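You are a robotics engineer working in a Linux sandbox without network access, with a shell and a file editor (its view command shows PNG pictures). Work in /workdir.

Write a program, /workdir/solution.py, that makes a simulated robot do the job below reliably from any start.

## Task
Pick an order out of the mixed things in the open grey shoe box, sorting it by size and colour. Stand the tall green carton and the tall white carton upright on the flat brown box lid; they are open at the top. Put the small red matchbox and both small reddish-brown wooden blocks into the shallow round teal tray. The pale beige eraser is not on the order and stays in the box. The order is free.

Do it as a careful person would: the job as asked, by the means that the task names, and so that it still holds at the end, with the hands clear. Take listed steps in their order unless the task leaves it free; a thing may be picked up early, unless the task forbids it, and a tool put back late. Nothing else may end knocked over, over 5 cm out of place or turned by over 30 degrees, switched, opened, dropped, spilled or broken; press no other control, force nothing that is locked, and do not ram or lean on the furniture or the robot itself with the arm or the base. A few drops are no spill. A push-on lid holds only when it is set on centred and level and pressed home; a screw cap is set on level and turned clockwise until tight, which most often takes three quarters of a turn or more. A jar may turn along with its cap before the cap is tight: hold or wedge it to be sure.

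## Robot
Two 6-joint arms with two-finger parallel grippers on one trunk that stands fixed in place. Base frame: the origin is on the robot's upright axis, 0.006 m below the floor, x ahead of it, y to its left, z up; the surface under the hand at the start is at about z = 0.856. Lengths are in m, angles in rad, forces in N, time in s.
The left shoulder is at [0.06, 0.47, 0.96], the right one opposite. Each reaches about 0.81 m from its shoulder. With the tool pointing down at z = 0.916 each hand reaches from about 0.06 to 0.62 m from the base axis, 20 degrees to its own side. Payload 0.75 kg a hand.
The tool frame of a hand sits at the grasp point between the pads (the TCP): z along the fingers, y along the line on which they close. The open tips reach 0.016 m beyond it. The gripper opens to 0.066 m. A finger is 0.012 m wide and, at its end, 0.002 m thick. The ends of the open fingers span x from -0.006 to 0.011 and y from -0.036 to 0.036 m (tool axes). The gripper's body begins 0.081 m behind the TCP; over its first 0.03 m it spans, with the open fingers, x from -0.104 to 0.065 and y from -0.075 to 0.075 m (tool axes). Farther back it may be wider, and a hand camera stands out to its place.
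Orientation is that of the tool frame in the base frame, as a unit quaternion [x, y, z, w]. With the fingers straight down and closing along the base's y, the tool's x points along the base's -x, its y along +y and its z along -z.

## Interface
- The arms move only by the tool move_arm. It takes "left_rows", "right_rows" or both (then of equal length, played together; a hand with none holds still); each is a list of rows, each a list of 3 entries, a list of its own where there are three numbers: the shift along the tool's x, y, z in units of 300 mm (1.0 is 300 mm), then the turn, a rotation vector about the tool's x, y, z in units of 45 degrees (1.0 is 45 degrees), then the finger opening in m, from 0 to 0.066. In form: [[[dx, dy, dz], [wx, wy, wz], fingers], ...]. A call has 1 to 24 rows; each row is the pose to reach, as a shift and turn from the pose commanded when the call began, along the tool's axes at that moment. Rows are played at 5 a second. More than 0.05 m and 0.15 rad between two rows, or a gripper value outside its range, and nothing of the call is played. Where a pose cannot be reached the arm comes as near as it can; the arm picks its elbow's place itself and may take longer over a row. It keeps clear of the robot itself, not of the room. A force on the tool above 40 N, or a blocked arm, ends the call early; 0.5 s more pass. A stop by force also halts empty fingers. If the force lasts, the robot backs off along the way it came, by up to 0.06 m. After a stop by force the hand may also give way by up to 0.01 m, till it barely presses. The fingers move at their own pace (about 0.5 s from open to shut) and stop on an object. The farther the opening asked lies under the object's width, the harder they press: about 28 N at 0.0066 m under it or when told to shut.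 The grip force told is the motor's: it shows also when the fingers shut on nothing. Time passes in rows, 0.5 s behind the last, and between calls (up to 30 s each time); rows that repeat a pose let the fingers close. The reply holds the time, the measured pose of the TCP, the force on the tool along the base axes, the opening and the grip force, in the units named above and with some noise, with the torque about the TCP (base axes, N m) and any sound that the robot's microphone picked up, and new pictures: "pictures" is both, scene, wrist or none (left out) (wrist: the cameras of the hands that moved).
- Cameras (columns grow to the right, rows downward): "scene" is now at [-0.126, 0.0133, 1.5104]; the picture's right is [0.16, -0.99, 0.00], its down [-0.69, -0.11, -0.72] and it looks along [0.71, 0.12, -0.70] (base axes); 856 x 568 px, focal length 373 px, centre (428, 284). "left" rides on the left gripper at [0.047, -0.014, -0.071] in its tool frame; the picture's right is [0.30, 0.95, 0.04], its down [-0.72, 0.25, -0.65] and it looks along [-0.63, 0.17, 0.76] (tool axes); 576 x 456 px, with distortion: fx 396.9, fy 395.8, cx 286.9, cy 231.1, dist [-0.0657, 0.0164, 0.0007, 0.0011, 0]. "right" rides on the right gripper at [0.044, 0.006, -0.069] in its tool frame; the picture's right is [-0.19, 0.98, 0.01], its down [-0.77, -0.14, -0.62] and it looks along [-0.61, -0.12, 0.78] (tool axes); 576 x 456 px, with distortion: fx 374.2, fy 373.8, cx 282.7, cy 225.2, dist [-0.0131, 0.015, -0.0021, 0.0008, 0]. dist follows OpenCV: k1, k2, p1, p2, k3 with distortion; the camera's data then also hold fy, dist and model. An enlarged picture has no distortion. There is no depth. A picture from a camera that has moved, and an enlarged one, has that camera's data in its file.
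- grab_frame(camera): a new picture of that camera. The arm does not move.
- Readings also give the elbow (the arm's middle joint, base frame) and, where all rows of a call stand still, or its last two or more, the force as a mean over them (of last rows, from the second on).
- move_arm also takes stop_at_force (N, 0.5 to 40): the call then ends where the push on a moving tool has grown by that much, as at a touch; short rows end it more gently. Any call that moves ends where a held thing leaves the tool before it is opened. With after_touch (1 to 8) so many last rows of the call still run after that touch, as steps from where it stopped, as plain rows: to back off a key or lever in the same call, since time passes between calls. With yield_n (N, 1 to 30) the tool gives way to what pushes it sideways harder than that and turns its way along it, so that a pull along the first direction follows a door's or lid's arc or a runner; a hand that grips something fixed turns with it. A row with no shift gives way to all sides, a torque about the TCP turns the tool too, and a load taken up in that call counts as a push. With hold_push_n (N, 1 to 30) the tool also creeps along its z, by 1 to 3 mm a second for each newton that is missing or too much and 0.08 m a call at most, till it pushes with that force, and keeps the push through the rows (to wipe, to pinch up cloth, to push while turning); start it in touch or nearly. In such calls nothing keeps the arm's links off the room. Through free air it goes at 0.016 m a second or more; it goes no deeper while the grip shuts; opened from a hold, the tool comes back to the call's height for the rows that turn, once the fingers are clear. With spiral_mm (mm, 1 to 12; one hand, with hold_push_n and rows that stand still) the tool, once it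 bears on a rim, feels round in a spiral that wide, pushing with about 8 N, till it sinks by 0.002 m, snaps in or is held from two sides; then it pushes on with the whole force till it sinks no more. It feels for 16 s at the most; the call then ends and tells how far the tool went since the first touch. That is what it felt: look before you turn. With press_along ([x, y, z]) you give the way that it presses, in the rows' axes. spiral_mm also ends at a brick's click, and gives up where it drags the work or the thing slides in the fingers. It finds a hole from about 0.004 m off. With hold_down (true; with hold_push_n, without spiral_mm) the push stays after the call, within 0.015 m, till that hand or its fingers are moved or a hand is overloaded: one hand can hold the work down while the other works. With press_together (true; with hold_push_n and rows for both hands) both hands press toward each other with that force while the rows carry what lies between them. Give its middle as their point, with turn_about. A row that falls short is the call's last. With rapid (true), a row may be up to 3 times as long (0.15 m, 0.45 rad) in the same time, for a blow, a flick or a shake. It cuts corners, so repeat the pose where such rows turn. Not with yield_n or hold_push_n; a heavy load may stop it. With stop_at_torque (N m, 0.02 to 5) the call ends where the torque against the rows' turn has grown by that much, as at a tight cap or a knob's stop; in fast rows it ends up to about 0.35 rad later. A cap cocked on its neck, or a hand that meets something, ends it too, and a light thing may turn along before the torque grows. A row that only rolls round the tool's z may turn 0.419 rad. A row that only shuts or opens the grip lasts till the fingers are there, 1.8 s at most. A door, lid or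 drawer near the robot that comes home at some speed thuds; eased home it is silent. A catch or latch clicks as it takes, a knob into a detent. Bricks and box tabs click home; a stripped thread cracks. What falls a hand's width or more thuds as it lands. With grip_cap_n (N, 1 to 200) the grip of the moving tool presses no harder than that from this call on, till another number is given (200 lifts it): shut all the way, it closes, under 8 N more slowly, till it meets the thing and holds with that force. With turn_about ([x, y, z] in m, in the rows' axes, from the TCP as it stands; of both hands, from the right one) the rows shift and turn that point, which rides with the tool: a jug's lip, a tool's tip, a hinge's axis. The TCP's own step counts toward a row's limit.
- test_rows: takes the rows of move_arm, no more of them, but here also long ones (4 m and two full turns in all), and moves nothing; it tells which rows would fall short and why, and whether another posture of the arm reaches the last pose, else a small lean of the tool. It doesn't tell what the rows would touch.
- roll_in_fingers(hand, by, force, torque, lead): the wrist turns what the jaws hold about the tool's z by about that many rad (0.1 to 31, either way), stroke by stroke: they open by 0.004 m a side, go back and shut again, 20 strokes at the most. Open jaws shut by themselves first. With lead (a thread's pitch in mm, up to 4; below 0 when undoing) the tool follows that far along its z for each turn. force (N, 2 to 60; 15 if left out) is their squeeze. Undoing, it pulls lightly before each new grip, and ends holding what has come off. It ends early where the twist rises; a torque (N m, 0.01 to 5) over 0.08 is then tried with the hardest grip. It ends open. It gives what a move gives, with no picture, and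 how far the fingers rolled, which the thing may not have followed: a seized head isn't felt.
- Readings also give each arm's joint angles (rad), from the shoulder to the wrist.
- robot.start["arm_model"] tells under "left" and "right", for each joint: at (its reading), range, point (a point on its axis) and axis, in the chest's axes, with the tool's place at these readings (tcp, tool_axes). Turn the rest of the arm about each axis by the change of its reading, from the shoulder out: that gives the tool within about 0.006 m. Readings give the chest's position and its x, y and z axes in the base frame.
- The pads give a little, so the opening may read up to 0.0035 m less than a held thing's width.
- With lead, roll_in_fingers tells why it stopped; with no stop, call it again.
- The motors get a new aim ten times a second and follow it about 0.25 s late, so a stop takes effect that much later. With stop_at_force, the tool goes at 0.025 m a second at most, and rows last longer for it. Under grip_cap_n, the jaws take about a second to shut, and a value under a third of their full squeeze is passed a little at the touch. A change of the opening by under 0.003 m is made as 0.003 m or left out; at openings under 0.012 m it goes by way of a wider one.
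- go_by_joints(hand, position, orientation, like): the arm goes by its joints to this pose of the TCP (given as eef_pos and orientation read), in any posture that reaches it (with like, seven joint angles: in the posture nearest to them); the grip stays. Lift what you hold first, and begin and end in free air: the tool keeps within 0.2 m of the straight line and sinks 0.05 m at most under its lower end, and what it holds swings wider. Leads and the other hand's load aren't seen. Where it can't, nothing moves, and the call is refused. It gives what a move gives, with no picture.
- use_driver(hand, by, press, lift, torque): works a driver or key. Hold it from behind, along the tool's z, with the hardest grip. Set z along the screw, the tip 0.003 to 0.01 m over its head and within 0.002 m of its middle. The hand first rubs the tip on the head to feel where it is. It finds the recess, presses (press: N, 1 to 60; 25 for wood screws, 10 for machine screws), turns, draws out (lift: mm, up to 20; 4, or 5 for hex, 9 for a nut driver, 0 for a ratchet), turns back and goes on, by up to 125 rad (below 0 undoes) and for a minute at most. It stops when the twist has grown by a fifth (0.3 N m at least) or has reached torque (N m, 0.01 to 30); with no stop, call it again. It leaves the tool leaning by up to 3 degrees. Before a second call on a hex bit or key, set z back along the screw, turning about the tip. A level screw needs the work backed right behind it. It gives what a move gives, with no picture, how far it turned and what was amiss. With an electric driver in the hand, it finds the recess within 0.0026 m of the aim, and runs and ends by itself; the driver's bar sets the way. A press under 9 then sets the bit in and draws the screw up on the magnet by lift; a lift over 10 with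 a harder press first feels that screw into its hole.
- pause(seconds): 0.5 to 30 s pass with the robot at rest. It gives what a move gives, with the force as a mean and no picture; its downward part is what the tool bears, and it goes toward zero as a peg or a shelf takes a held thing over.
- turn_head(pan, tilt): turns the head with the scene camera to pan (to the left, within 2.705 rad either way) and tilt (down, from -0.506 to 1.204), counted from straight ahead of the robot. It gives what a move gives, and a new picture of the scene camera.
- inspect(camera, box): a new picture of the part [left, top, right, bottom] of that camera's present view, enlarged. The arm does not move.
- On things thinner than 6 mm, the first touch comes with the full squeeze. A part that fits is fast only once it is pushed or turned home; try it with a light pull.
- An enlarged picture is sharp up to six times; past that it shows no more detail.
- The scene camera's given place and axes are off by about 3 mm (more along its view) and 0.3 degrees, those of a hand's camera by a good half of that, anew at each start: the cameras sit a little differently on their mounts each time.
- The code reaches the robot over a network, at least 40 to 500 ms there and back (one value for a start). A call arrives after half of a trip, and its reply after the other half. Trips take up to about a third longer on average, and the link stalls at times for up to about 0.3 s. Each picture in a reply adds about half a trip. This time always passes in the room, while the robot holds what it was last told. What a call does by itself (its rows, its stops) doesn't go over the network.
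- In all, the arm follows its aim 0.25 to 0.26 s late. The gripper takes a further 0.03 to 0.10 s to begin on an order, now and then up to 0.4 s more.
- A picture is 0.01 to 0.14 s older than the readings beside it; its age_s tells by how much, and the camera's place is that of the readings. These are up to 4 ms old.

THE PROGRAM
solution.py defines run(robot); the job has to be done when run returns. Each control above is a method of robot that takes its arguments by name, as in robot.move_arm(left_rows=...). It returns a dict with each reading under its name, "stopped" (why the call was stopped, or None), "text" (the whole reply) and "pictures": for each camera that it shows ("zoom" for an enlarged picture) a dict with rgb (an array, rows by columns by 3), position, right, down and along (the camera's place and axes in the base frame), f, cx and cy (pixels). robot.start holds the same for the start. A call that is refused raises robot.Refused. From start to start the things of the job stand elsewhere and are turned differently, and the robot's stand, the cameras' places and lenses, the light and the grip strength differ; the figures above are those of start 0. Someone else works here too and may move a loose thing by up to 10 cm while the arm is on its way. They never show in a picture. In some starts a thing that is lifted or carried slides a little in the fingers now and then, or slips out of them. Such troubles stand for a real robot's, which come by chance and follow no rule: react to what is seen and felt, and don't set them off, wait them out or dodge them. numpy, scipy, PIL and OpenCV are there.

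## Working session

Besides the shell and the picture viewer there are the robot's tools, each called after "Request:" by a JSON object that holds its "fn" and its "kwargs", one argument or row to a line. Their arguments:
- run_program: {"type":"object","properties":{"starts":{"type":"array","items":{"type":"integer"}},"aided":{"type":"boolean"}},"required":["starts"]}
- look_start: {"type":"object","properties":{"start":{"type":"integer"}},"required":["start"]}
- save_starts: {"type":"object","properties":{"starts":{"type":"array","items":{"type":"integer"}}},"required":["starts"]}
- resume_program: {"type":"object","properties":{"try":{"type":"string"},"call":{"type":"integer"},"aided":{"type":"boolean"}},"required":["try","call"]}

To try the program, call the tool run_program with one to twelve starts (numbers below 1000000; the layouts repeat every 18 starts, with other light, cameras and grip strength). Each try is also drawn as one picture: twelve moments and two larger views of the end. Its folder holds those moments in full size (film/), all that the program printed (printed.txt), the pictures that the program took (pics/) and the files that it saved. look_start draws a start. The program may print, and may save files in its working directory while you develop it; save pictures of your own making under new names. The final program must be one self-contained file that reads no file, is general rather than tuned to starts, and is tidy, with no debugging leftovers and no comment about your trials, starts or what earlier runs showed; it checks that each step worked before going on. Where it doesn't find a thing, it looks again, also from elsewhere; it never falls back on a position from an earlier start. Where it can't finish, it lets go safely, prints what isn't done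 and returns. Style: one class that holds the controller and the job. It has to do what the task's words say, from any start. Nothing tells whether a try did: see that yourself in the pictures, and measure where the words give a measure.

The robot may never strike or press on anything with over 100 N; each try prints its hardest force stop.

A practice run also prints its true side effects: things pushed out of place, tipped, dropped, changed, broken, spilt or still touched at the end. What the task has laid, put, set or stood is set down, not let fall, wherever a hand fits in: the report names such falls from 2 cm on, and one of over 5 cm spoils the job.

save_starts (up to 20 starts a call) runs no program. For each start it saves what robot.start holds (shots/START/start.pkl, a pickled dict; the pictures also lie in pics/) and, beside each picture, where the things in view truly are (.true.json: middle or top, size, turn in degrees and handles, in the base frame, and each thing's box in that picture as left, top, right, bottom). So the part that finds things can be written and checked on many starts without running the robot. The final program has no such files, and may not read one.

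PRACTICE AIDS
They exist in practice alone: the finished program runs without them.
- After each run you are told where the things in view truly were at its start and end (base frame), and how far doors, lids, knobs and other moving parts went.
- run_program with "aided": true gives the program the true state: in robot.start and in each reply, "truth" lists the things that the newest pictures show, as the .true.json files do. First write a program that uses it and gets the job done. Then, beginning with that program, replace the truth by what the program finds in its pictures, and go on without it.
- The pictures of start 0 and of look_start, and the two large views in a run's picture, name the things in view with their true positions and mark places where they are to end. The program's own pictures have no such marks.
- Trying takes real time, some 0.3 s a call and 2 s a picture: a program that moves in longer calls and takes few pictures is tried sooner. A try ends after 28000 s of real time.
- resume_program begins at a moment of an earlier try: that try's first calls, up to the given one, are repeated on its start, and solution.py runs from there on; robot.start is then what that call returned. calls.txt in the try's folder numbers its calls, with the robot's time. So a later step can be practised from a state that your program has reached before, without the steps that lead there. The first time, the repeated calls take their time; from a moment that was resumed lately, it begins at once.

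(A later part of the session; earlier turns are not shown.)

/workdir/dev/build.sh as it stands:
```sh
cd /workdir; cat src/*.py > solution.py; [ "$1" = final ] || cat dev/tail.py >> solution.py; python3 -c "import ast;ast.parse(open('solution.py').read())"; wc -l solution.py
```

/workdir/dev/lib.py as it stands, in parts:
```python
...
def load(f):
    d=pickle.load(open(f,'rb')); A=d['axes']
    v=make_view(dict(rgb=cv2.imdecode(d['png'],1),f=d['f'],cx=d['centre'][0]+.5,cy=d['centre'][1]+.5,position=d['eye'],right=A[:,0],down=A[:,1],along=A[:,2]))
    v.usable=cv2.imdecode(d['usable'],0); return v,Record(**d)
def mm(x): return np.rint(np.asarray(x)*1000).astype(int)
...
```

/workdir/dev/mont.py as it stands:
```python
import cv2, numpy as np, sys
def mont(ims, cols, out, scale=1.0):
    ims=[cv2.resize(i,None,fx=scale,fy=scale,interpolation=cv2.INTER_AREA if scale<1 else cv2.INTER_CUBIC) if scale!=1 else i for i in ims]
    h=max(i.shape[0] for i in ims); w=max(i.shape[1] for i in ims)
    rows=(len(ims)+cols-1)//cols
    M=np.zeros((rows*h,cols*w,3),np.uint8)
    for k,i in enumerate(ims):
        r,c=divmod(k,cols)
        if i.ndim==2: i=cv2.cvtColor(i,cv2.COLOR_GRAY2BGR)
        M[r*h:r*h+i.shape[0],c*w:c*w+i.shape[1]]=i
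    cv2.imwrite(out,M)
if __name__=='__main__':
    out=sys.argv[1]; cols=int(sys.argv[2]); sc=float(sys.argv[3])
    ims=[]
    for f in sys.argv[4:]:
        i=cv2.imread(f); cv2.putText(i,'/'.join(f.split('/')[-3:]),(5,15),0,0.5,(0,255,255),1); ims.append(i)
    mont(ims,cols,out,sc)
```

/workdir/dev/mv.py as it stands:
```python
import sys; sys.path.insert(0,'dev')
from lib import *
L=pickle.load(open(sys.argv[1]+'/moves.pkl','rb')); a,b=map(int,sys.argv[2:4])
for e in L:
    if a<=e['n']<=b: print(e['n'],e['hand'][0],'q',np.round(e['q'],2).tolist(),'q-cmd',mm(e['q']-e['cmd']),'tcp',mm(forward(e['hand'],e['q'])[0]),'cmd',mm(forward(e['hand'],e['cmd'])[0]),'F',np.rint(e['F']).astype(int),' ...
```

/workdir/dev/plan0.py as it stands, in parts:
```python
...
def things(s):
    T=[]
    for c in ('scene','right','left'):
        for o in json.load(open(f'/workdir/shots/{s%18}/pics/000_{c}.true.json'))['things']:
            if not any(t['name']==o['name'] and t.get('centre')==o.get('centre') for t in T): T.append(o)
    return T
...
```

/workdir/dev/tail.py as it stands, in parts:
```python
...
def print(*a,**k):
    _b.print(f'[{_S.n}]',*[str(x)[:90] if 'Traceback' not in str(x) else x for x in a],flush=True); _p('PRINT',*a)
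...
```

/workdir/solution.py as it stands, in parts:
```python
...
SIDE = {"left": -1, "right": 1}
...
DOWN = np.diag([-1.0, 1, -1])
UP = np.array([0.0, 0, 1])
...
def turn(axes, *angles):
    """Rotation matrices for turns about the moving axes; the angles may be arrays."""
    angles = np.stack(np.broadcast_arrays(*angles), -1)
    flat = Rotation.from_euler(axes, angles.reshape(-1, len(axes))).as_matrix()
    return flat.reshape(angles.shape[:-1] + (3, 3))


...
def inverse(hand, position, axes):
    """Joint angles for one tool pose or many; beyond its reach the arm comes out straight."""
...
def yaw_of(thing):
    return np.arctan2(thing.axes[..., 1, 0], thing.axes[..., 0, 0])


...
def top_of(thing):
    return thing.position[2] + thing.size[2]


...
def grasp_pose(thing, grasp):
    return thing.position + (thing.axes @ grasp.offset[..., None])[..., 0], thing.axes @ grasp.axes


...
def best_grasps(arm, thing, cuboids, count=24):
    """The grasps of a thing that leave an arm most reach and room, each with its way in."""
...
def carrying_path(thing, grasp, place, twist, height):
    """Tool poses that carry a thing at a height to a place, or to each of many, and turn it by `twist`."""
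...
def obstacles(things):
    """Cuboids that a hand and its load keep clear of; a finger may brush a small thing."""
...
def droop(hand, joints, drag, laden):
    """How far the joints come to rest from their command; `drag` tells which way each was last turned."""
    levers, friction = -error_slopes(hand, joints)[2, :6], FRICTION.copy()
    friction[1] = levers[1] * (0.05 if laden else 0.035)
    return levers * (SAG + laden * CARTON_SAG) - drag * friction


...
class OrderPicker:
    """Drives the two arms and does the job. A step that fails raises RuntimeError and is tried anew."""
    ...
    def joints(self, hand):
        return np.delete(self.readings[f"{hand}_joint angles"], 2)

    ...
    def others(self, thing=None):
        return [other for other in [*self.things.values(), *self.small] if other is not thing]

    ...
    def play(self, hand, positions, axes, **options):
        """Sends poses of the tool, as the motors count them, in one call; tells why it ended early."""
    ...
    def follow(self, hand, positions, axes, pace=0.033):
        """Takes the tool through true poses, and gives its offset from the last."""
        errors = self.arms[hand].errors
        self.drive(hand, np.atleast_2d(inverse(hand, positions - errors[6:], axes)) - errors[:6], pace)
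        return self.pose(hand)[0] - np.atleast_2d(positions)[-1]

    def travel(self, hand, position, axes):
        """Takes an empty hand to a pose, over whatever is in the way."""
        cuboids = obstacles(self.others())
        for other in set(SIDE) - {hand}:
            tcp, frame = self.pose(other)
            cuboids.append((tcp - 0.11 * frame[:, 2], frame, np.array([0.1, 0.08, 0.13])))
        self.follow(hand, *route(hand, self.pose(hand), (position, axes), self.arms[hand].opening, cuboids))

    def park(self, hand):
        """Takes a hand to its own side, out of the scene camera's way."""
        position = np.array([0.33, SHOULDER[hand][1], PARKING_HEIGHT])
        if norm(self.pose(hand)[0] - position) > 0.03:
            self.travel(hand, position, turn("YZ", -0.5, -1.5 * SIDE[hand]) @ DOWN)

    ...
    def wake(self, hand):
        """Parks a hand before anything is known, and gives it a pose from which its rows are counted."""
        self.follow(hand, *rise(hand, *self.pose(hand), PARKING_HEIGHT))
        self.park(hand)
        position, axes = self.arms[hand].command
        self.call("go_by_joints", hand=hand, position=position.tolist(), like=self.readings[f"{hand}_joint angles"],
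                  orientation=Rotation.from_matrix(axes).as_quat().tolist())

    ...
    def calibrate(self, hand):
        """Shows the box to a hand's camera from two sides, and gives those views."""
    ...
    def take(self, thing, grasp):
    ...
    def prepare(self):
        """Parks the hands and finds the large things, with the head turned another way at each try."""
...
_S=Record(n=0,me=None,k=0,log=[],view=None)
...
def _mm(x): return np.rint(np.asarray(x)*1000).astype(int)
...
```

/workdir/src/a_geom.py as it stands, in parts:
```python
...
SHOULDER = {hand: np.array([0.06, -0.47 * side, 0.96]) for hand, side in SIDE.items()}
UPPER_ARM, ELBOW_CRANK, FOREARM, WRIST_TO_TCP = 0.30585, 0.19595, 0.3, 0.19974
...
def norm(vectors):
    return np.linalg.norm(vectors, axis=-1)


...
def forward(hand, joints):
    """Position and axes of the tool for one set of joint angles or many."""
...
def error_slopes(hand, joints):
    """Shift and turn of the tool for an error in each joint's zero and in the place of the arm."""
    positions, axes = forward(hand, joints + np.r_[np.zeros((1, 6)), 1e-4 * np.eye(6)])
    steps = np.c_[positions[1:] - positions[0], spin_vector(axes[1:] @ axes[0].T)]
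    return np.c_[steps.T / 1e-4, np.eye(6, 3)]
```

```bash
cd /workdir && cat > dev/lift.py <<'E'
import sys; sys.path.insert(0,'dev')
from lib import *
for f in sorted(glob.glob('runs/*/moves.pkl')):
    if f<'runs/'+(sys.argv[1] if len(sys.argv)>1 else ''): continue
    L=pickle.load(open(f,'rb'))
    if not L or not isinstance(L[0],dict): continue
    key='laden' if 'laden' in L[0] else 'load'
    if key not in L[0]: print(f,L[0].keys()); continue
    for i,e in enumerate(L):
        if i and e[key] and not L[i-1][key]:
            for g in L[i:i+2]:
                h=g['hand']; p,A=forward(h,g['q']); w=p-WRIST_TO_TCP*A[:,2]
                print(f[5:-10],g['n'],h[0],'lev',mm(norm((p-SHOULDER[h])[:2])),'arm',mm(-error_slopes(h,g['q'])[2,1]),'wr',mm(norm((w-SHOULDER[h])[:2])),'q',np.round(g['q'][1:3],2).tolist(),'err',mm(g['q']-g['cmd'])[1:5],'F',np.rint(g['F']).astype(int),'w',mm(g['w']))
E
python3 dev/lift.py; python3 dev/mv.py runs/012_start17 85 99
```

```text
runs/011_start11/moves.pkl dict_keys(['n', 'hand', 'cmd', 'q', 'aim', 'drag', 'F', 'M', 'w', 'opening'])
runs/011_start13/moves.pkl dict_keys(['n', 'hand', 'cmd', 'q', 'aim', 'drag', 'F', 'M', 'w', 'opening'])
runs/011_start16/moves.pkl dict_keys(['n', 'hand', 'cmd', 'q', 'aim', 'drag', 'F', 'M', 'w', 'opening'])
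runs/011_start2/moves.pkl dict_keys(['n', 'hand', 'cmd', 'q', 'aim', 'drag', 'F', 'M', 'w', 'opening'])
runs/011_start3/moves.pkl dict_keys(['n', 'hand', 'cmd', 'q', 'aim', 'drag', 'F', 'M', 'w', 'opening'])
runs/011_start5/moves.pkl dict_keys(['n', 'hand', 'cmd', 'q', 'aim', 'drag', 'F', 'M', 'w', 'opening'])
runs/011_start6/moves.pkl dict_keys(['n', 'hand', 'cmd', 'q', 'aim', 'drag', 'F', 'M', 'w', 'opening'])
runs/011_start7/moves.pkl dict_keys(['n', 'hand', 'cmd', 'q', 'aim', 'drag', 'F', 'M', 'w', 'opening'])
012_start13 30 l lev 538 arm 528 wr 458 q [0.35, 1.28] err [64 23 13 -1] F [  1  -1 -17] w 59
012_start13 31 l lev 506 arm 494 wr 403 q [0.17, 1.17] err [57 29 17  5] F [  3  -3 -14] w 59
012_start13 60 l lev 594 arm 572 wr 517 q [0.61, 1.12] err [64 24 12 -5] F [  4  -4 -13] w 47
012_start13 61 l lev 566 arm 541 wr 469 q [0.39, 1.15] err [68  9 26  1] F [  2  -1 -15] w 47
012_start17 27 l lev 591 arm 577 wr 483 q [0.46, 1.26] err [76  8  9  8] F [  1  -2 -15] w 52
012_start17 28 l lev 561 arm 544 wr 432 q [0.26, 1.22] err [62 15 22  4] F [  2  -2 -12] w 52
012_start17 60 r lev 433 arm 428 wr 386 q [0.12, 1.68] err [35 17  9  0] F [ 1  2 -8] w 50
012_start17 61 r lev 433 arm 428 wr 387 q [0.1, 1.62] err [59 19  4  0] F [  1   3 -16] w 50
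012_start17 88 l lev 619 arm 613 wr 500 q [0.53, 1.17] err [99 19  9  8] F [  5 -14 -19] w 50
012_start17 89 l lev 616 arm 609 wr 499 q [0.53, 1.2] err [316  17  81   5] F [ -6  20 -10] w 50
012_start17 158 r lev 463 arm 457 wr 462 q [0.37, 1.31] err [59 16 14 -1] F [  0  -3 -15] w 50
012_start17 159 r lev 465 arm 459 wr 464 q [0.37, 1.24] err [65 21 18 -9] F [  2   3 -16] w 50
012_start2 27 l lev 563 arm 549 wr 494 q [0.5, 1.17] err [66 18 14  0] F [  4  -9 -12] w 58
012_start2 28 l lev 533 arm 516 wr 438 q [0.28, 1.15] err [62 26 19 -3] F [  3  -4 -14] w 58
012_start2 61 r lev 488 arm 477 wr 415 q [0.23, 1.61] err [63 15  5  4] F [  1   1 -17] w 50
012_start2 62 r lev 487 arm 476 wr 415 q [0.21, 1.56] err [62 22 10 -1] F [  2   2 -17] w 50
012_start2 89 r lev 519 arm 496 wr 448 q [0.36, 1.51] err [63 19 17 -5] F [  1   2 -17] w 50
012_start2 90 r lev 518 arm 493 wr 445 q [0.3, 1.2] err [60 24 18 -3] F [  2   3 -15] w 50
012_start3 27 l lev 558 arm 542 wr 464 q [0.39, 1.35] err [62 25 11 -6] F [  0   0 -15] w 51
012_start3 28 l lev 540 arm 522 wr 432 q [0.26, 1.18] err [58 19 20  4] F [  4  -7 -10] w 51
012_start3 57 l lev 630 arm 609 wr 536 q [0.73, 1.07] err [113  16  13   0] F [  4 -17 -22] w 47
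012_start3 58 l lev 630 arm 609 wr 535 q [0.72, 1.08] err [ 14 -16  47  14] F [-2 11 -4] w 47
012_start3 232 r lev 483 arm 472 wr 450 q [0.34, 1.43] err [70  4 19  9] F [  2   1 -15] w 48
012_start3 233 r lev 483 arm 473 wr 449 q [0.32, 1.37] err [70 11 20 -3] F [  0   1 -15] w 48
012_start7 27 l lev 527 arm 514 wr 474 q [0.41, 1.15] err [68 23  8  0] F [  3  -4 -16] w 59
012_start7 28 l lev 490 arm 474 wr 402 q [0.18, 1.13] err [64 16 19  3] F [  3  -3 -15] w 59
012_start7 61 r lev 481 arm 470 wr 428 q [0.27, 1.56] err [56 19  9 -4] F [  0   1 -16] w 48
012_start7 62 r lev 481 arm 469 wr 427 q [0.25, 1.5] err [60 14 10  5] F [  2   4 -14] w 48
012_start7 89 l lev 532 arm 519 wr 493 q [0.49, 1.15] err [70 19 10 -2] F [  2  -3 -15] w 48
012_start7 90 l lev 502 arm 485 wr 428 q [0.25, 1.15] err [59 18 22  2] F [  2  -3 -14] w 48
85 l q [1.26, 0.52, 1.18, -0.64, 0.84, -2.05] q-cmd [ 2 13 -3 10  8 -5] tcp [ 333  -87 1016] cmd [ 335  -86 1024] F [ 1 -8  6] M [0.23, 0.17, 0.2] 0
86 l q [1.26, 0.53, 1.23, -0.68, 0.8, -2.0] q-cmd [2 3 4 1 2 5] tcp [333 -86 999] cmd [ 335  -87 1003] F [ 2 -4  7] M [0.22, 0.17, 0.24] 0
87 l q [1.26, 0.53, 1.23, -0.68, 0.8, -2.0] q-cmd [4 3 4 1 2 5] tcp [332 -87 999] cmd [ 335  -87 1003] F [-4 16  0] M [-0.39, -0.33, -0.11] 0
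88 l q [1.26, 0.53, 1.17, -0.64, 0.86, -2.06] q-cmd [ 3 99 19  9  8  0] tcp [ 332  -86 1013] cmd [ 333  -81 1083] F [  5 -14 -19] M [-0.21, -0.11, -0.2] 1
89 l q [1.26, 0.53, 1.2, -0.63, 0.85, -2.05] q-cmd [-22 316  17  81   5 -29] tcp [ 330  -84 1002] cmd [ 314  -45 1205] F [ -6  20 -10] M [-0.29, -0.14, -0.2] 1
90 l q [1.26, 0.53, 1.18, -0.66, 0.83, -2.03] q-cmd [ 1 50  4  6  6  0] tcp [ 333  -90 1014] cmd [ 333  -88 1048] F [  3  -8 -12] M [0.28, 0.29, 0.2] 1
91 l q [1.26, 0.53, 1.19, -0.67, 0.82, -2.02] q-cmd [ 2 55 -9 -2  0  2] tcp [ 334  -91 1011] cmd [ 333  -86 1041] F [  9 -30  -6] M [0.25, 0.29, 0.19] 1
92 l q [1.26, 0.53, 1.19, -0.68, 0.8, -2.02] q-cmd [  1  48 -18   3   1  -8] tcp [ 335  -92 1011] cmd [ 334  -86 1034] F [  7 -23  -6] M [-0.11, 0.01, -0.17] 1
93 l q [1.26, 0.53, 1.18, -0.67, 0.81, -2.02] q-cmd [ 0 25 -2  6  7 -7] tcp [ 335  -93 1016] cmd [ 335  -92 1031] F [ -3   8 -11] M [0.16, -0.02, 0.09] 0
94 l q [1.26, 0.53, 1.18, -0.68, 0.81, -2.03] q-cmd [  0  25  -9  -3   5 -10] tcp [ 337  -94 1020] cmd [ 335  -92 1031] F [ 0  0 -6] M [0.26, 0.2, 0.24] 0
95 l q [1.26, 0.48, 0.91, -0.59, 0.98, -2.19] q-cmd [  1  28 -11  -2   6 -13] tcp [ 336  -94 1136] cmd [ 334  -89 1149] F [ 1 -6 -4] M [0.14, 0.18, 0.08] 0
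96 l q [0.83, 0.11, 1.18, -0.36, 1.12, -0.96] q-cmd [ -6  16 -13  17 -10 -18] tcp [ 453  136 1198] cmd [ 449  141 1201] F [ 13 -14   8] M [-0.14, -0.3, -0.13] 0
97 l q [0.38, -0.23, 1.47, -0.12, 1.26, 0.28] q-cmd [-25  13  -9  40 -13 -25] tcp [ 434  347 1205] cmd [ 428  347 1206] F [12 -5 10] M [-0.16, -0.29, -0.11] 0
98 l q [-0.1, -0.57, 1.78, 0.12, 1.4, 1.52] q-cmd [-56  12   3  63 -15 -47] tcp [ 331  473 1181] cmd [ 326  470 1183] F [ 9 -3  8] M [0.06, -0.3, 0.05] 0
```

```bash
cd /workdir && cat > dev/lift.py <<'E'
import sys; sys.path.insert(0,'dev')
from lib import *
for f in sorted(glob.glob('runs/*/moves.pkl')):
    if f<'runs/'+sys.argv[1] or f>'runs/'+sys.argv[2]+'z': continue
    L=pickle.load(open(f,'rb'))
    for i,e in enumerate(L):
        if i and e['opening']==0 and L[i-1]['opening']>0 and forward(e['hand'],e['q'])[0][2]>.94:
            for g in L[i+1:i+int(sys.argv[3])+1]:
                h=g['hand']; p,A=forward(h,g['q']); w=p-WRIST_TO_TCP*A[:,2]; J=error_slopes(h,g['q'])[:,:6]
                print(f[5:-10],g['n'],h[0],'lev',mm(norm((p-SHOULDER[h])[:2])),'arm',mm(-J[2,1]),'wr',mm(norm((w-SHOULDER[h])[:2])),'q',np.round(g['q'][1:3],2).tolist(),'dq',mm(g['q']-e['q'])[1],'err',mm(g['q']-g['cmd'])[1],'tau',np.round(np.r_[g['F'],g['M']]@J,1)[1],'w',mm(g['w']))
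E
python3 dev/lift.py 011 011 3;python3 dev/lift.py 012 012 1; ls runs
```

```text
011_start11 28 l lev 576 arm 560 wr 521 q [0.61, 0.96] dq 7 err 25 tau 5.2 w 57
011_start11 29 l lev 577 arm 562 wr 521 q [0.61, 0.95] dq 7 err 35 tau 4.2 w 57
011_start11 30 l lev 549 arm 530 wr 467 q [0.42, 0.89] dq -185 err 68 tau 8.1 w 57
011_start11 64 r lev 489 arm 487 wr 415 q [0.22, 1.58] dq 0 err 24 tau 5.2 w 49
011_start11 65 r lev 493 arm 491 wr 417 q [0.22, 1.56] dq 0 err 27 tau 5.8 w 49
011_start11 66 r lev 493 arm 491 wr 420 q [0.22, 1.49] dq -2 err 53 tau 7.5 w 49
011_start11 95 l lev 583 arm 560 wr 535 q [0.69, 0.97] dq 0 err 43 tau 6.5 w 49
011_start11 96 l lev 584 arm 561 wr 536 q [0.69, 0.96] dq 0 err 58 tau 7.4 w 49
011_start11 97 l lev 557 arm 530 wr 490 q [0.49, 0.93] dq -199 err 65 tau 8.5 w 49
011_start13 38 l lev 536 arm 529 wr 472 q [0.4, 1.17] dq 25 err 30 tau 6.1 w 59
011_start13 39 l lev 539 arm 531 wr 472 q [0.4, 1.17] dq 25 err 41 tau 5.7 w 59
011_start13 40 l lev 519 arm 511 wr 434 q [0.32, 0.91] dq -56 err 67 tau 6.1 w 59
011_start13 68 l lev 593 arm 572 wr 523 q [0.66, 1.13] dq 0 err 61 tau 8.1 w 47
011_start13 69 l lev 596 arm 575 wr 523 q [0.64, 1.11] dq -12 err 69 tau 8.2 w 47
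011_start13 70 l lev 580 arm 557 wr 498 q [0.52, 0.92] dq -136 err 67 tau 7.1 w 47
011_start16 27 l lev 543 arm 536 wr 488 q [0.47, 1.18] dq 2 err 46 tau 6.5 w 58
011_start16 28 l lev 545 arm 537 wr 488 q [0.47, 1.17] dq 2 err 62 tau 7.5 w 58
011_start16 29 l lev 530 arm 521 wr 450 q [0.35, 0.96] dq -116 err 67 tau 7.5 w 58
011_start16 62 r lev 531 arm 529 wr 471 q [0.42, 1.33] dq 1 err 25 tau 4.5 w 44
011_start16 63 r lev 533 arm 531 wr 474 q [0.42, 1.25] dq 1 err 43 tau 6.0 w 44
011_start16 64 r lev 562 arm 559 wr 508 q [0.55, 1.03] dq 136 err 17 tau 5.2 w 44
011_start16 89 l lev 542 arm 528 wr 529 q [0.66, 1.0] dq -2 err 41 tau 5.7 w 45
011_start16 90 l lev 543 arm 530 wr 529 q [0.66, 1.0] dq -2 err 54 tau 6.1 w 45
011_start16 91 l lev 524 arm 508 wr 479 q [0.44, 0.97] dq -216 err 59 tau 4.2 w 45
011_start2 28 l lev 562 arm 553 wr 505 q [0.54, 1.07] dq 1 err 40 tau 6.2 w 57
011_start2 29 l lev 565 arm 555 wr 505 q [0.54, 1.07] dq 1 err 48 tau 2.2 w 57
011_start2 30 l lev 545 arm 534 wr 466 q [0.41, 0.9] dq -124 err 67 tau 7.0 w 57
011_start2 63 r lev 489 arm 488 wr 456 q [0.35, 1.35] dq 0 err 25 tau 5.5 w 50
011_start2 64 r lev 492 arm 491 wr 458 q [0.35, 1.25] dq 0 err 41 tau 6.2 w 50
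011_start2 65 r lev 527 arm 526 wr 497 q [0.5, 1.01] dq 157 err 16 tau 5.9 w 50
011_start2 91 l lev 570 arm 555 wr 524 q [0.63, 0.99] dq 1 err 41 tau 6.6 w 50
011_start2 92 l lev 570 arm 556 wr 524 q [0.63, 0.98] dq 1 err 51 tau 6.3 w 50
011_start3 27 l lev 561 arm 555 wr 495 q [0.5, 1.06] dq 2 err 29 tau 6.6 w 51
011_start3 28 l lev 563 arm 557 wr 495 q [0.5, 1.04] dq 2 err 33 tau 2.6 w 51
011_start3 29 l lev 544 arm 537 wr 453 q [0.38, 0.88] dq -112 err 62 tau 8.2 w 51
011_start3 59 l lev 630 arm 613 wr 542 q [0.74, 0.99] dq 0 err 60 tau 7.4 w 48
011_start3 60 l lev 630 arm 613 wr 542 q [0.74, 0.99] dq 0 err 84 tau 8.8 w 48
011_start5 27 l lev 488 arm 488 wr 498 q [0.51, 1.01] dq 7 err 10 tau 5.1 w 57
011_start5 28 l lev 489 arm 489 wr 498 q [0.51, 0.99] dq 9 err 19 tau 4.8 w 57
011_start5 29 l lev 462 arm 462 wr 431 q [0.32, 0.89] dq -183 err 53 tau 3.4 w 57
011_start5 56 l lev 565 arm 550 wr 522 q [0.62, 1.0] dq 4 err 44 tau 5.5 w 48
011_start5 57 l lev 566 arm 550 wr 522 q [0.62, 1.0] dq 4 err 55 tau 5.7 w 48
011_start5 58 l lev 544 arm 525 wr 480 q [0.46, 0.9] dq -155 err 67 tau 7.3 w 48
011_start6 26 l lev 541 arm 536 wr 511 q [0.57, 0.91] dq 21 err 16 tau 5.7 w 58
011_start6 27 l lev 542 arm 537 wr 511 q [0.57, 0.9] dq 21 err 26 tau 5.7 w 58
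011_start6 28 l lev 510 arm 503 wr 440 q [0.35, 0.88] dq -204 err 56 tau 4.2 w 58
011_start6 58 r lev 518 arm 515 wr 464 q [0.39, 1.38] dq -1 err 24 tau 4.1 w 44
011_start6 59 r lev 521 arm 518 wr 467 q [0.39, 1.3] dq -3 err 43 tau 6.7 w 44
011_start6 60 r lev 551 arm 548 wr 503 q [0.53, 1.06] dq 135 err 14 tau 5.4 w 44
011_start6 85 l lev 547 arm 538 wr 515 q [0.58, 1.02] dq 4 err 42 tau 5.6 w 44
011_start6 86 l lev 546 arm 537 wr 515 q [0.58, 1.02] dq 4 err 56 tau 3.0 w 44
011_start6 87 l lev 526 arm 516 wr 465 q [0.41, 0.91] dq -171 err 54 tau 3.2 w 44
011_start7 52 l lev 527 arm 519 wr 485 q [0.46, 1.04] dq 7 err 11 tau 5.5 w 58
011_start7 53 l lev 530 arm 521 wr 486 q [0.46, 1.01] dq 14 err 19 tau 5.8 w 58
011_start7 54 l lev 504 arm 493 wr 433 q [0.33, 0.87] dq -119 err 71 tau 8.0 w 58
011_start7 84 l lev 603 arm 578 wr 550 q [0.77, 0.88] dq 2 err 46 tau 5.6 w 48
011_start7 85 l lev 603 arm 578 wr 550 q [0.77, 0.88] dq 2 err 58 tau 6.2 w 48
012_start13 30 l lev 538 arm 528 wr 458 q [0.35, 1.28] dq -2 err 64 tau 8.7 w 59
012_start13 60 l lev 594 arm 572 wr 517 q [0.61, 1.12] dq -38 err 64 tau 7.5 w 47
012_start17 27 l lev 591 arm 577 wr 483 q [0.46, 1.26] dq -15 err 76 tau 8.6 w 52
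012_start17 60 r lev 433 arm 428 wr 386 q [0.12, 1.68] dq 0 err 35 tau 3.8 w 50
012_start17 88 l lev 619 arm 613 wr 500 q [0.53, 1.17] dq -2 err 99 tau 12.4 w 50
012_start17 158 r lev 463 arm 457 wr 462 q [0.37, 1.31] dq -2 err 59 tau 6.2 w 50
012_start2 27 l lev 563 arm 549 wr 494 q [0.5, 1.17] dq -28 err 66 tau 7.1 w 58
012_start2 61 r lev 488 arm 477 wr 415 q [0.23, 1.61] dq -4 err 63 tau 7.9 w 50
012_start2 89 r lev 519 arm 496 wr 448 q [0.36, 1.51] dq -31 err 63 tau 8.1 w 50
012_start3 27 l lev 558 arm 542 wr 464 q [0.39, 1.35] dq -24 err 62 tau 8.0 w 51
012_start3 57 l lev 630 arm 609 wr 536 q [0.73, 1.07] dq 2 err 113 tau 13.7 w 47
012_start3 232 r lev 483 arm 472 wr 450 q [0.34, 1.43] dq 0 err 70 tau 7.0 w 48
012_start7 27 l lev 527 arm 514 wr 474 q [0.41, 1.15] dq -13 err 68 tau 8.2 w 59
012_start7 61 r lev 481 arm 470 wr 428 q [0.27, 1.56] dq -2 err 56 tau 7.1 w 48
012_start7 89 l lev 532 arm 519 wr 493 q [0.49, 1.15] dq -20 err 70 tau 7.9 w 48
002_start0
003_start0
004_start19
004_start20
004_start25
004_start26
005_start19
006_start0
007_start15
008_start36
008_start39
008_start40
008_start47
008_start49
008_start53
009_start15
010_start0
010_start13
010_start17
010_start4
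010_start6
010_start8
011_start11
011_start13
011_start16
011_start2
011_start3
011_start5
011_start6
011_start7
012_start13
012_start17
012_start2
012_start3
012_start7
```

```bash
cd /workdir && awk -F'[][]' '{split($2,a," "); if (a[1]>=72 && a[1]<=135) print}' runs/012_start2/log.txt | cut -c1-240; python3 dev/mv.py runs/012_start2 89 104
```

```text
[ 72 155]   fingers right 0.066 0.066 0.1
[ 73 157]   r [ 329  -27 1080] lag [ 0  0 -2] F [ -5 -12  -9] M -0.23 w 66
[ 77 170] around False 0.74 0.84 0.81 0.77 0.75
[ 77 170] PLAN 0.6 right white carton g0.5 w51/66 [180   0  54] off[-10   0 140] back[ 0  0 93] -> lid[350 124 875] tw45
[ 81 185]   align [-1 -1  1  1 -3 -9] 0.76
[ 81 185] again white carton[333 -28 845] y2 s[121  51 181] m0.79 shift [-5 -1  1]
[ 82 188]   r [ 322  -27 1062] lag [0 2 0] F [ 0 -1  6] M -0.12 w 66
[ 83 189]   r [ 322  -28 1047] lag [-1  0  0] F [0 4 6] M 0.2 w 66
[ 84 191]   r [ 323  -28 1032] lag [0 0 1] F [0 3 6] M 0.21 w 66
[ 85 193]   r [ 322  -28 1018] lag [0 0 2] F [-1  3  5] M 0.23 w 66
[ 86 194]   r [ 322  -29 1000] lag [-1  0  0] F [-1  3  6] M 0.15 w 66
[ 87 196]   r [323 -28 986] lag [0 0 1] F [-1  3  6] M 0.16 w 66
[ 88 197]   fingers right 0 0.0502 20.8
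[ 89 199]   r [ 322  -29 1011] lag [ 0 -1 -3] F [  1   2 -17] M -0.19 w 50
[ 90 202]   r [ 323  -31 1130] lag [ 1 -1 -3] F [  2   3 -15] M -0.14 w 50
[ 91 206]   r [ 333   98 1134] lag [ 0  0 -5] F [ -9 -23 -14] M 0.23 w 50
[ 92 206] around False 0.74 0.78 0.63 0.77 0.75
[ 93 209]   r [ 342  116 1034] lag [-1  0 -5] F [ -9 -26 -11] M 0.0 w 50
[ 94 209] around True box[ 369 -124  840] y2 s[220 320 120] m0.70 lid[326 207 839] y2 s[208 308  35] m0.80 tray[ 377 -482  840] y0 s[207 207  21] m0.45 green carton[353 265 875] y-2 s[131  60 181] m0.76 white carton[350 124 900] y47 s[121  
[ 95 212]   r [ 344  116 1043] lag [  1   1 -16] F [  5  19 -16] M 0.21 w 50
[ 96 214] TEXT ['stopped in row 4 (right hand): the force on the tool passed its limit at 40 N (the readings are from after the stop); the commanded pose is now the measured one'] [[1.23, 0.52, 1.16, -0.57, 0.63, -2.34]]
[ 98 217]   fingers right 0.066 0.066 0.0
[100 222] TEXT ['right hand out of reach, approached as far as the arm can: row 6 (row 6: the arm is stretched; short by 0.004 m and 0.052 rad)'] [[1.36, 0.98, 0.25, -0.89, 1.43, -1.95]]
[100 222] PRINT Setback: the right arm stopped: out of reach
[104 234] around True box[ 369 -124  840] y2 s[220 320 120] m0.87 lid[326 207 839] y2 s[208 308  35] m0.73 tray[ 377 -482  840] y0 s[207 207  21] m0.87 green carton[353 265 875] y-2 s[131  60 181] m0.78 white carton[355 121 875] y42 s[121  
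[105 234] small:
[107 242]   align [-4  2  1 -2  3 11] 0.62
[107 242] small: matchbox[ 374 -187  844] y-63 s[55 31 14] m0.82 block[ 315 -167  844] y-88 s[51 31 20] m0.79 block[ 441 -171  844] y-87 s[52 31 20] m0.80
[107 242] small: eraser[ 419 -243  844] y-86 s[54 27 20] m0.65
[107 242] PLAN 0.3 right matchbox g0.3 w31/53 [-170    5    0] off[-3  0 18] back[-1  4 48] -> tray[ 419 -482  844] tw15
[110 262]   align [0 0 0 0 0 0] 0.00
[110 262] again matchbox[ 371 -186  845] y-63 s[55 31 14] m0.85 shift [-3  1  1]
[111 263]   r [ 369 -180  902] lag [-4  1 -1] F [4 2 5] M 0.33 w 53
[112 265]   r [ 369 -180  896] lag [-3  1  1] F [-5 -3  3] M 0.3 w 53
[113 266]   r [ 369 -180  888] lag [-2  2  1] F [-11 -10  -1] M -0.25 w 53
[114 268]   r [ 369 -180  880] lag [-2  2  1] F [-6 -5  2] M -0.32 w 53
[115 270]   r [ 369 -180  874] lag [-2  3  3] F [-2 -1  4] M -0.07 w 53
[116 271]   r [ 368 -181  865] lag [-2  2  2] F [2 2 6] M 0.32 w 53
[117 275]   fingers right 0 0.0 4.9
[119 278]   fingers right 0.053 0.0528 0.0
[120 280]   r [ 366 -179  909] lag [-4 -1 -3] F [-1 -1 -9] M -0.3 w 53
[120 280] PRINT Setback: the fingers have missed the matchbox
[123 290] around False 0.84 0.84 0.86 0.76 0.89
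[124 290] small:
[126 296]   align [-1  0  0  0 -4  3] 0.59
[126 296] small: matchbox[ 375 -123  844] y-62 s[56 32 15] m0.92 block[ 315 -167  844] y-87 s[51 31 20] m0.77 block[ 440 -171  844] y-86 s[52 31 21] m0.79
[126 296] small: eraser[ 418 -242  844] y-87 s[54 27 20] m0.65
[126 296] PLAN 0.0 right matchbox g0.0 w32/54 [180   0   0] off[-3  0 16] back[ 0  0 51] -> tray[ 419 -482  844] tw15
[129 315]   align [  4  -1  -1  -7  -3 -10] 0.74
[129 315] again matchbox[ 374 -122  844] y-63 s[56 32 15] m0.82 shift [0 2 0]
[130 317]   r [ 373 -116  909] lag [0 3 6] F [2 3 6] M 0.36 w 54
[131 319]   r [ 371 -118  896] lag [-2  1  2] F [2 1 6] M 0.23 w 54
[132 320]   r [ 370 -118  887] lag [-3  1  1] F [-1 -2  4] M 0.32 w 54
[133 322]   r [ 370 -117  879] lag [-3  2  2] F [-8 -9  2] M 0.32 w 54
[134 324]   r [ 373 -114  875] lag [0 5 6] F [2 3 6] M 0.33 w 54
[135 325]   r [ 371 -117  863] lag [-2  2  3] F [2 2 6] M 0.16 w 54
89 r q [1.36, 0.36, 1.51, -1.0, 1.16, -1.39] q-cmd [ 1 63 19 17 -5 -2] tcp [ 316  -18 1016] cmd [ 318  -20 1057] F [  1   2 -17] M [0.19, -0.03, 0.32] 1
90 r q [1.36, 0.3, 1.2, -0.93, 1.37, -1.69] q-cmd [-3 60 24 18 -3 -1] tcp [ 317  -21 1137] cmd [ 316  -31 1177] F [  2   3 -15] M [0.14, -0.14, 0.2] 1
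91 r q [1.24, 0.36, 1.17, -0.62, 0.61, -2.31] q-cmd [ 4 18 25  1 14  6] tcp [ 325  105 1145] cmd [ 326  104 1170] F [ -9 -23 -14] M [-0.44, 0.1, -0.29] 1
93 r q [1.23, 0.51, 1.18, -0.6, 0.58, -2.31] q-cmd [ 4 19 25  3  4  2] tcp [ 334  124 1044] cmd [ 336  125 1068] F [ -9 -26 -11] M [0.09, -0.09, 0.1] 1
95 r q [1.23, 0.52, 1.13, -0.56, 0.63, -2.36] q-cmd [  1 100  28  -1   4   8] tcp [ 336  124 1053] cmd [ 333  115 1131] F [  5  19 -16] M [-0.38, 0.07, -0.16] 1
96 r q [1.23, 0.52, 1.16, -0.57, 0.63, -2.34] q-cmd [-12 240  11  50  30 -22] tcp [ 336  122 1043] cmd [ 319   90 1208] F [ -7 -20 -10] M [0.16, -0.17, 0.2] 1
97 r q [1.23, 0.52, 1.15, -0.57, 0.63, -2.34] q-cmd [ 0 28  3  2  3 -3] tcp [ 336  122 1045] cmd [ 335  121 1066] F [ -4 -12 -12] M [-0.39, 0.08, -0.26] 0
98 r q [1.23, 0.52, 1.14, -0.57, 0.62, -2.34] q-cmd [-2 28 -7 -1 -9 -5] tcp [ 337  125 1052] cmd [ 335  121 1066] F [ 1 -2 -8] M [0.28, 0.06, 0.16] 0
99 r q [1.33, 0.88, 0.44, -0.81, 1.24, -2.06] q-cmd [  3   7 -53   6   4 -29] tcp [ 347  133 1072] cmd [ 349  130 1057] F [ -5 -22  -5] M [0.23, 0.07, 0.3] 0
100 r q [1.36, 0.98, 0.25, -0.89, 1.43, -1.95] q-cmd [ -15  121   44   39 -183   27] tcp [ 342  116 1072] cmd [ 329   66 1149] F [ -1 -11   0] M [0.1, -0.07, 0.3] 0
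101 r q [0.9, 0.39, 0.87, -0.6, 1.38, -0.7] q-cmd [ -1  13  46   3 -18  20] tcp [ 482 -115 1162] cmd [ 480 -118 1184] F [18 22 12] M [-0.13, -0.06, -0.04] 0
102 r q [0.44, -0.1, 1.34, -0.3, 1.39, 0.45] q-cmd [-12   5  41  11 -18  -2] tcp [ 454 -347 1199] cmd [ 451 -345 1216] F [14  8 12] M [-0.15, 0.03, -0.04] 0
103 r q [-0.02, -0.59, 1.78, 0.01, 1.41, 1.58] q-cmd [-29  -5  28  24  -8 -18] tcp [ 324 -474 1184] cmd [ 326 -471 1193] F [10  2 10] M [-0.13, -0.06, 0.0] 0
```

```bash
cd /workdir && cat > dev/lg.sh <<'E'
awk -F'[][]' -v A=$2 -v B=$3 '{split($2,a," "); if (a[1]>=A && a[1]<=B) print}' /workdir/runs/$1/log.txt | cut -c1-${4:-200}
E
bash dev/lg.sh 012_start17 222 228; bash dev/lg.sh 012_start17 264 300
```

```text
[222 579] small: block[ 378 -472  861] y43 s[49 30 20] m0.88
[224 586]   align [-1  1  2  4 -8  1] 0.58
[224 586] small: block[ 412 -227  861] y70 s[49 29 20] m0.80 matchbox[ 289 -212  861] y88 s[50 28 13] m0.77
[224 586] small: eraser[ 386 -295  861] y-91 s[54 27 20] m0.77
[224 586] PLAN 2.8 right matchbox g2.1 w50/66 [90 -5  8] off[-1  4 19] back[-4  0 46] -> tray[ 310 -437  861] tw-15
[228 606]   align [0 0 0 0 0 0] 0.00
[228 606] again matchbox[ 255 -256  861] y-3 s[50 28 13] m0.43 shift [-35 -43   0]
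[228 606] PRINT Setback: the matchbox is not where it was
[264 691] small: block[ 376 -470  861] y43 s[49 30 20] m0.87 block[ 314 -512  861] y60 s[49 29 20] m0.80
[266 699]   align [-1 -1  2  1 -6 -1] 0.60
[266 699] small: matchbox[ 262 -270  861] y-92 s[53 30 14] m0.62
[266 699] small: eraser[ 386 -296  861] y88 s[53 27 19] m0.79
[266 699] PLAN 4.7 right matchbox g2.7 w53/66 [-90   5 -16] off[-1  0 21] back[-4  0 45] -> tray[ 308 -434  861] tw-45
[270 717]   align [0 0 0 0 0 0] 0.00
[270 717] again matchbox[ 256 -266  862] y-91 s[53 30 14] m0.81 shift [-6  4  1]
[271 719]   r [ 255 -262  919] lag [ 0 -1 -1] F [4 2 4] M 0.26 w 66
[272 721]   r [ 255 -262  911] lag [-1  0 -1] F [1 1 6] M 0.21 w 66
[273 722]   r [ 254 -263  904] lag [-1  0 -1] F [ 1  2 10] M 0.42 w 66
[274 724]   r [ 257 -264  902] lag [1 0 5] F [ 5  7 25] M 1.93 w 66
[275 726] TEXT ['stopped in row 5 (right hand): the force on the tool passed its limit at 40 N (the readings are from after the stop); the commanded pose is now the measured one'] [[0.74, 0.07, 2.07, 
[277 729]   fingers right 0.066 0.066 0.0
[278 731]   r [ 259 -258  950] lag [1 1 0] F [ 2  0 -8] M -0.27 w 66
[278 731] PRINT Setback: the right arm stopped: stopped in row 5 (right hand): the force on the tool passed its limit at 40 N (the readings are from after the stop); the commanded pose is now the meas
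[282 744] around False 0.77 0.86 0.87 0.84 0.88
[283 744] small: block[ 376 -470  861] y43 s[49 30 20] m0.87 block[ 314 -512  861] y61 s[48 29 19] m0.80
[285 752]   align [ 1  0 -2 -1  2 -5] 0.61
[285 752] small: matchbox[ 259 -270  861] y-91 s[52 30 14] m0.64
[285 752] small: eraser[ 386 -295  861] y-91 s[53 27 19] m0.77
[285 752] PLAN 5.4 right matchbox g3.4 w52/65 [-90   5 -24] off[-1  1 21] back[-4 10 45] -> tray[ 308 -434  861] tw-30
[289 770]   align [  4  -1  -1 -12  -7  -7] 0.70
[289 770] again matchbox[ 261 -267  861] y-92 s[52 30 14] m0.76 shift [2 2 0]
[290 772]   r [ 271 -263  923] lag [0 1 3] F [1 0 6] M 0.25 w 66
[291 774]   r [ 269 -264  914] lag [0 0 2] F [0 1 6] M 0.19 w 66
[292 776]   r [ 268 -263  909] lag [1 1 4] F [4 1 7] M 0.45 w 66
[293 778]   r [ 270 -264  906] lag [4 1 8] F [ 9  5 25] M 1.71 w 66
[294 779]   r [ 269 -269  911] lag [ 0 -1 -2] F [  1   2 -10] M -0.1 w 66
[295 781]   r [ 270 -268  908] lag [3 1 3] F [11  7  8] M 0.86 w 66
[296 782]   r [ 272 -268  906] lag [6 1 9] F [13  8 25] M 1.91 w 66
[297 784]   r [ 270 -260  915] lag [1 1 3] F [-9 -8 -2] M -0.19 w 66
[298 786]   r [ 268 -260  908] lag [1 1 3] F [3 1 7] M 0.21 w 66
[299 788]   r [ 267 -259  901] lag [1 2 4] F [2 3 6] M 0.61 w 66
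[300 790]   r [ 265 -259  893] lag [1 3 3] F [-2  0  4] M 0.14 w 66
```

```bash
cd /workdir && grep survey runs/012_start2/log.txt; grep "around" runs/012_start2/log.txt | cut -c1-100 | head; python3 dev/mont.py view/a.png 1 1 runs/012_start2/v092_around.jpg runs/012_start2/v094_around.jpg runs/012_start2/v104_around.jpg
```

```text
[ 10  15] survey box[ 367 -126  840] y2 s[220 320 120] m0.86
[ 10  15] survey lid[346 209 839] y2 s[208 307  35] m0.76
[ 10  15] survey tray[ 375 -479  840] y1 s[208 208  21] m0.86
[ 10  15] survey green carton[348  -9 844] y-4 s[123  57 193] m0.82
[ 10  15] survey white carton[367 -89 844] y2 s[120  50 181] m0.81
[ 30  68] around False 0.88 0.84 0.84 0.67 0.78
[ 32  70] around False 0.88 0.78 0.84 0.67 0.81
[ 45  99] around False 0.90 0.84 0.83 0.77 0.81
[ 64 144] around False 0.68 0.83 0.48 0.77 0.81
[ 66 146] around False 0.64 0.81 0.46 0.77 0.81
[ 77 170] around False 0.74 0.84 0.81 0.77 0.75
[ 92 206] around False 0.74 0.78 0.63 0.77 0.75
[ 94 209] around True box[ 369 -124  840] y2 s[220 320 120] m0.70 lid[326 207 839] y2 s[208 308  35]
[104 234] around True box[ 369 -124  840] y2 s[220 320 120] m0.87 lid[326 207 839] y2 s[208 308  35]
[123 290] around False 0.84 0.84 0.86 0.76 0.89
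```

View /workdir/view/a.png

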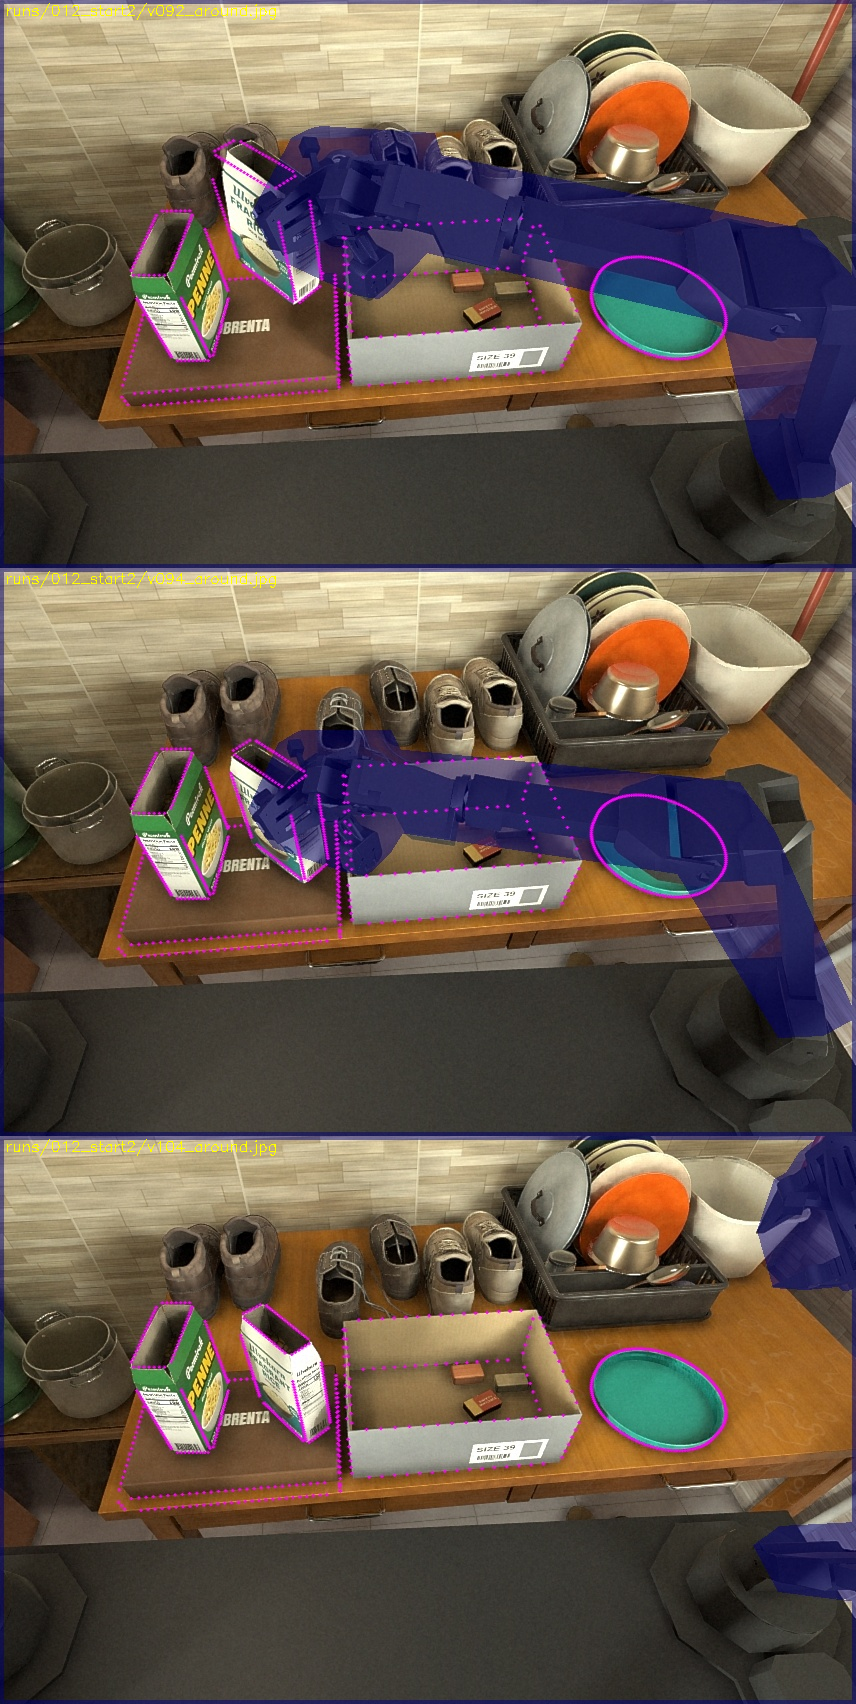

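```bash
cd /workdir && cp solution.py dev/sol_v2.py && cat > dev/exp_stall.py <<'E'

def run(robot):
    s=OrderPicker(robot); _S.me=s
    try:
        s.prepare()
        # desync test
        h='left'
        for P,A in (([.33,.3,1.12],turn('Y',-.5)@DOWN),([.15,-.1,1.05],turn('X',-.6)@DOWN)):
            P=np.array(P); s.park(h); s.wake(h); s.travel(h,P,A)
            def hyst():
                s.follow(h,P-.02*UP,A,.008); a=s.follow(h,P,A,.008); s.follow(h,P+.02*UP,A,.008); b=s.follow(h,P,A,.008); return (a+b)/2
            base=hyst()
            for way in (1,-1):
                p,a=s.arms[h].command
                st=s.play(h,p+way*np.arange(1,8)[:,None]*.005*UP,np.array([a]*7),stop_at_force=3 if way>0 else .5)
                q=s.joints(h); est=forward(h,q-droop(h,q,0,False))[0]-forward(h,q)[0]
                s.play(h,*(np.array([x]*2) for x in s.arms[h].command))
                print('stop',bool(st),way,'offset',_mm(hyst()-base),'sag est',_mm(est))
        s.park(h); s.wake(h)
        white=int(abs(robot.start['left_eef_pos'][0])*1e4)%2
        h,name=('right','white carton') if white else ('left','green carton')
        if white: s.calibrate(h)
        t=s.things[name]; arm=s.arms[h]
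        gs=best_grasps(arm,t,obstacles(s.others(t)),200)
        g=min(gs,key=lambda g:g.cost+3*abs(np.arccos(-g.axes[2,2])-.9))
        s.take(t,g); sd=SIDE[h]
        H=top_of(s.things['box'])+.04
        place=np.array([.11,-sd*.04,.89])
        along=t.axes@g.axes[:,2]; cur=np.arctan2(along[1],along[0])
        tw=sd*np.radians(45)-cur
        P,A=carrying_path(t,g,place,tw,H)
        s.follow(h,P[:2],A[:2],.008); s.follow(h,P[2:],A[2:],.018)
        t.position,t.axes=place,turn('Z',yaw_of(t)+tw)
        out=[]
        for lev in np.arange(.54,.67,.01):
            t.position=np.array([.11,sd*(lev-.47),.89]); p,a=grasp_pose(t,g)
            s.follow(h,p,a,.012); q0=s.joints(h)
            lag=s.follow(h,p+.02*UP-[0,sd*.008,0],a,.008); q=s.joints(h)
            tcp,ax=forward(h,q0)
            out.append(f"{_mm(norm((tcp-SHOULDER[h])[:2]))}/{_mm(norm((tcp-.2*ax[:,2]-SHOULDER[h])[:2]))}:{_mm(q-inverse(h,*arm.command))[1]},{_mm(q-q0)[1]}")
            if q[1]-q0[1]>-.008: break
        _b.print(name,_mm(t.size),*out)
    except Exception: print(_tb.format_exc())
    _pk.dump(_S.log,open('moves.pkl','wb'))
E
bash dev/build.sh; cat dev/exp_stall.py >> solution.py
```

```text
1510 solution.py
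```

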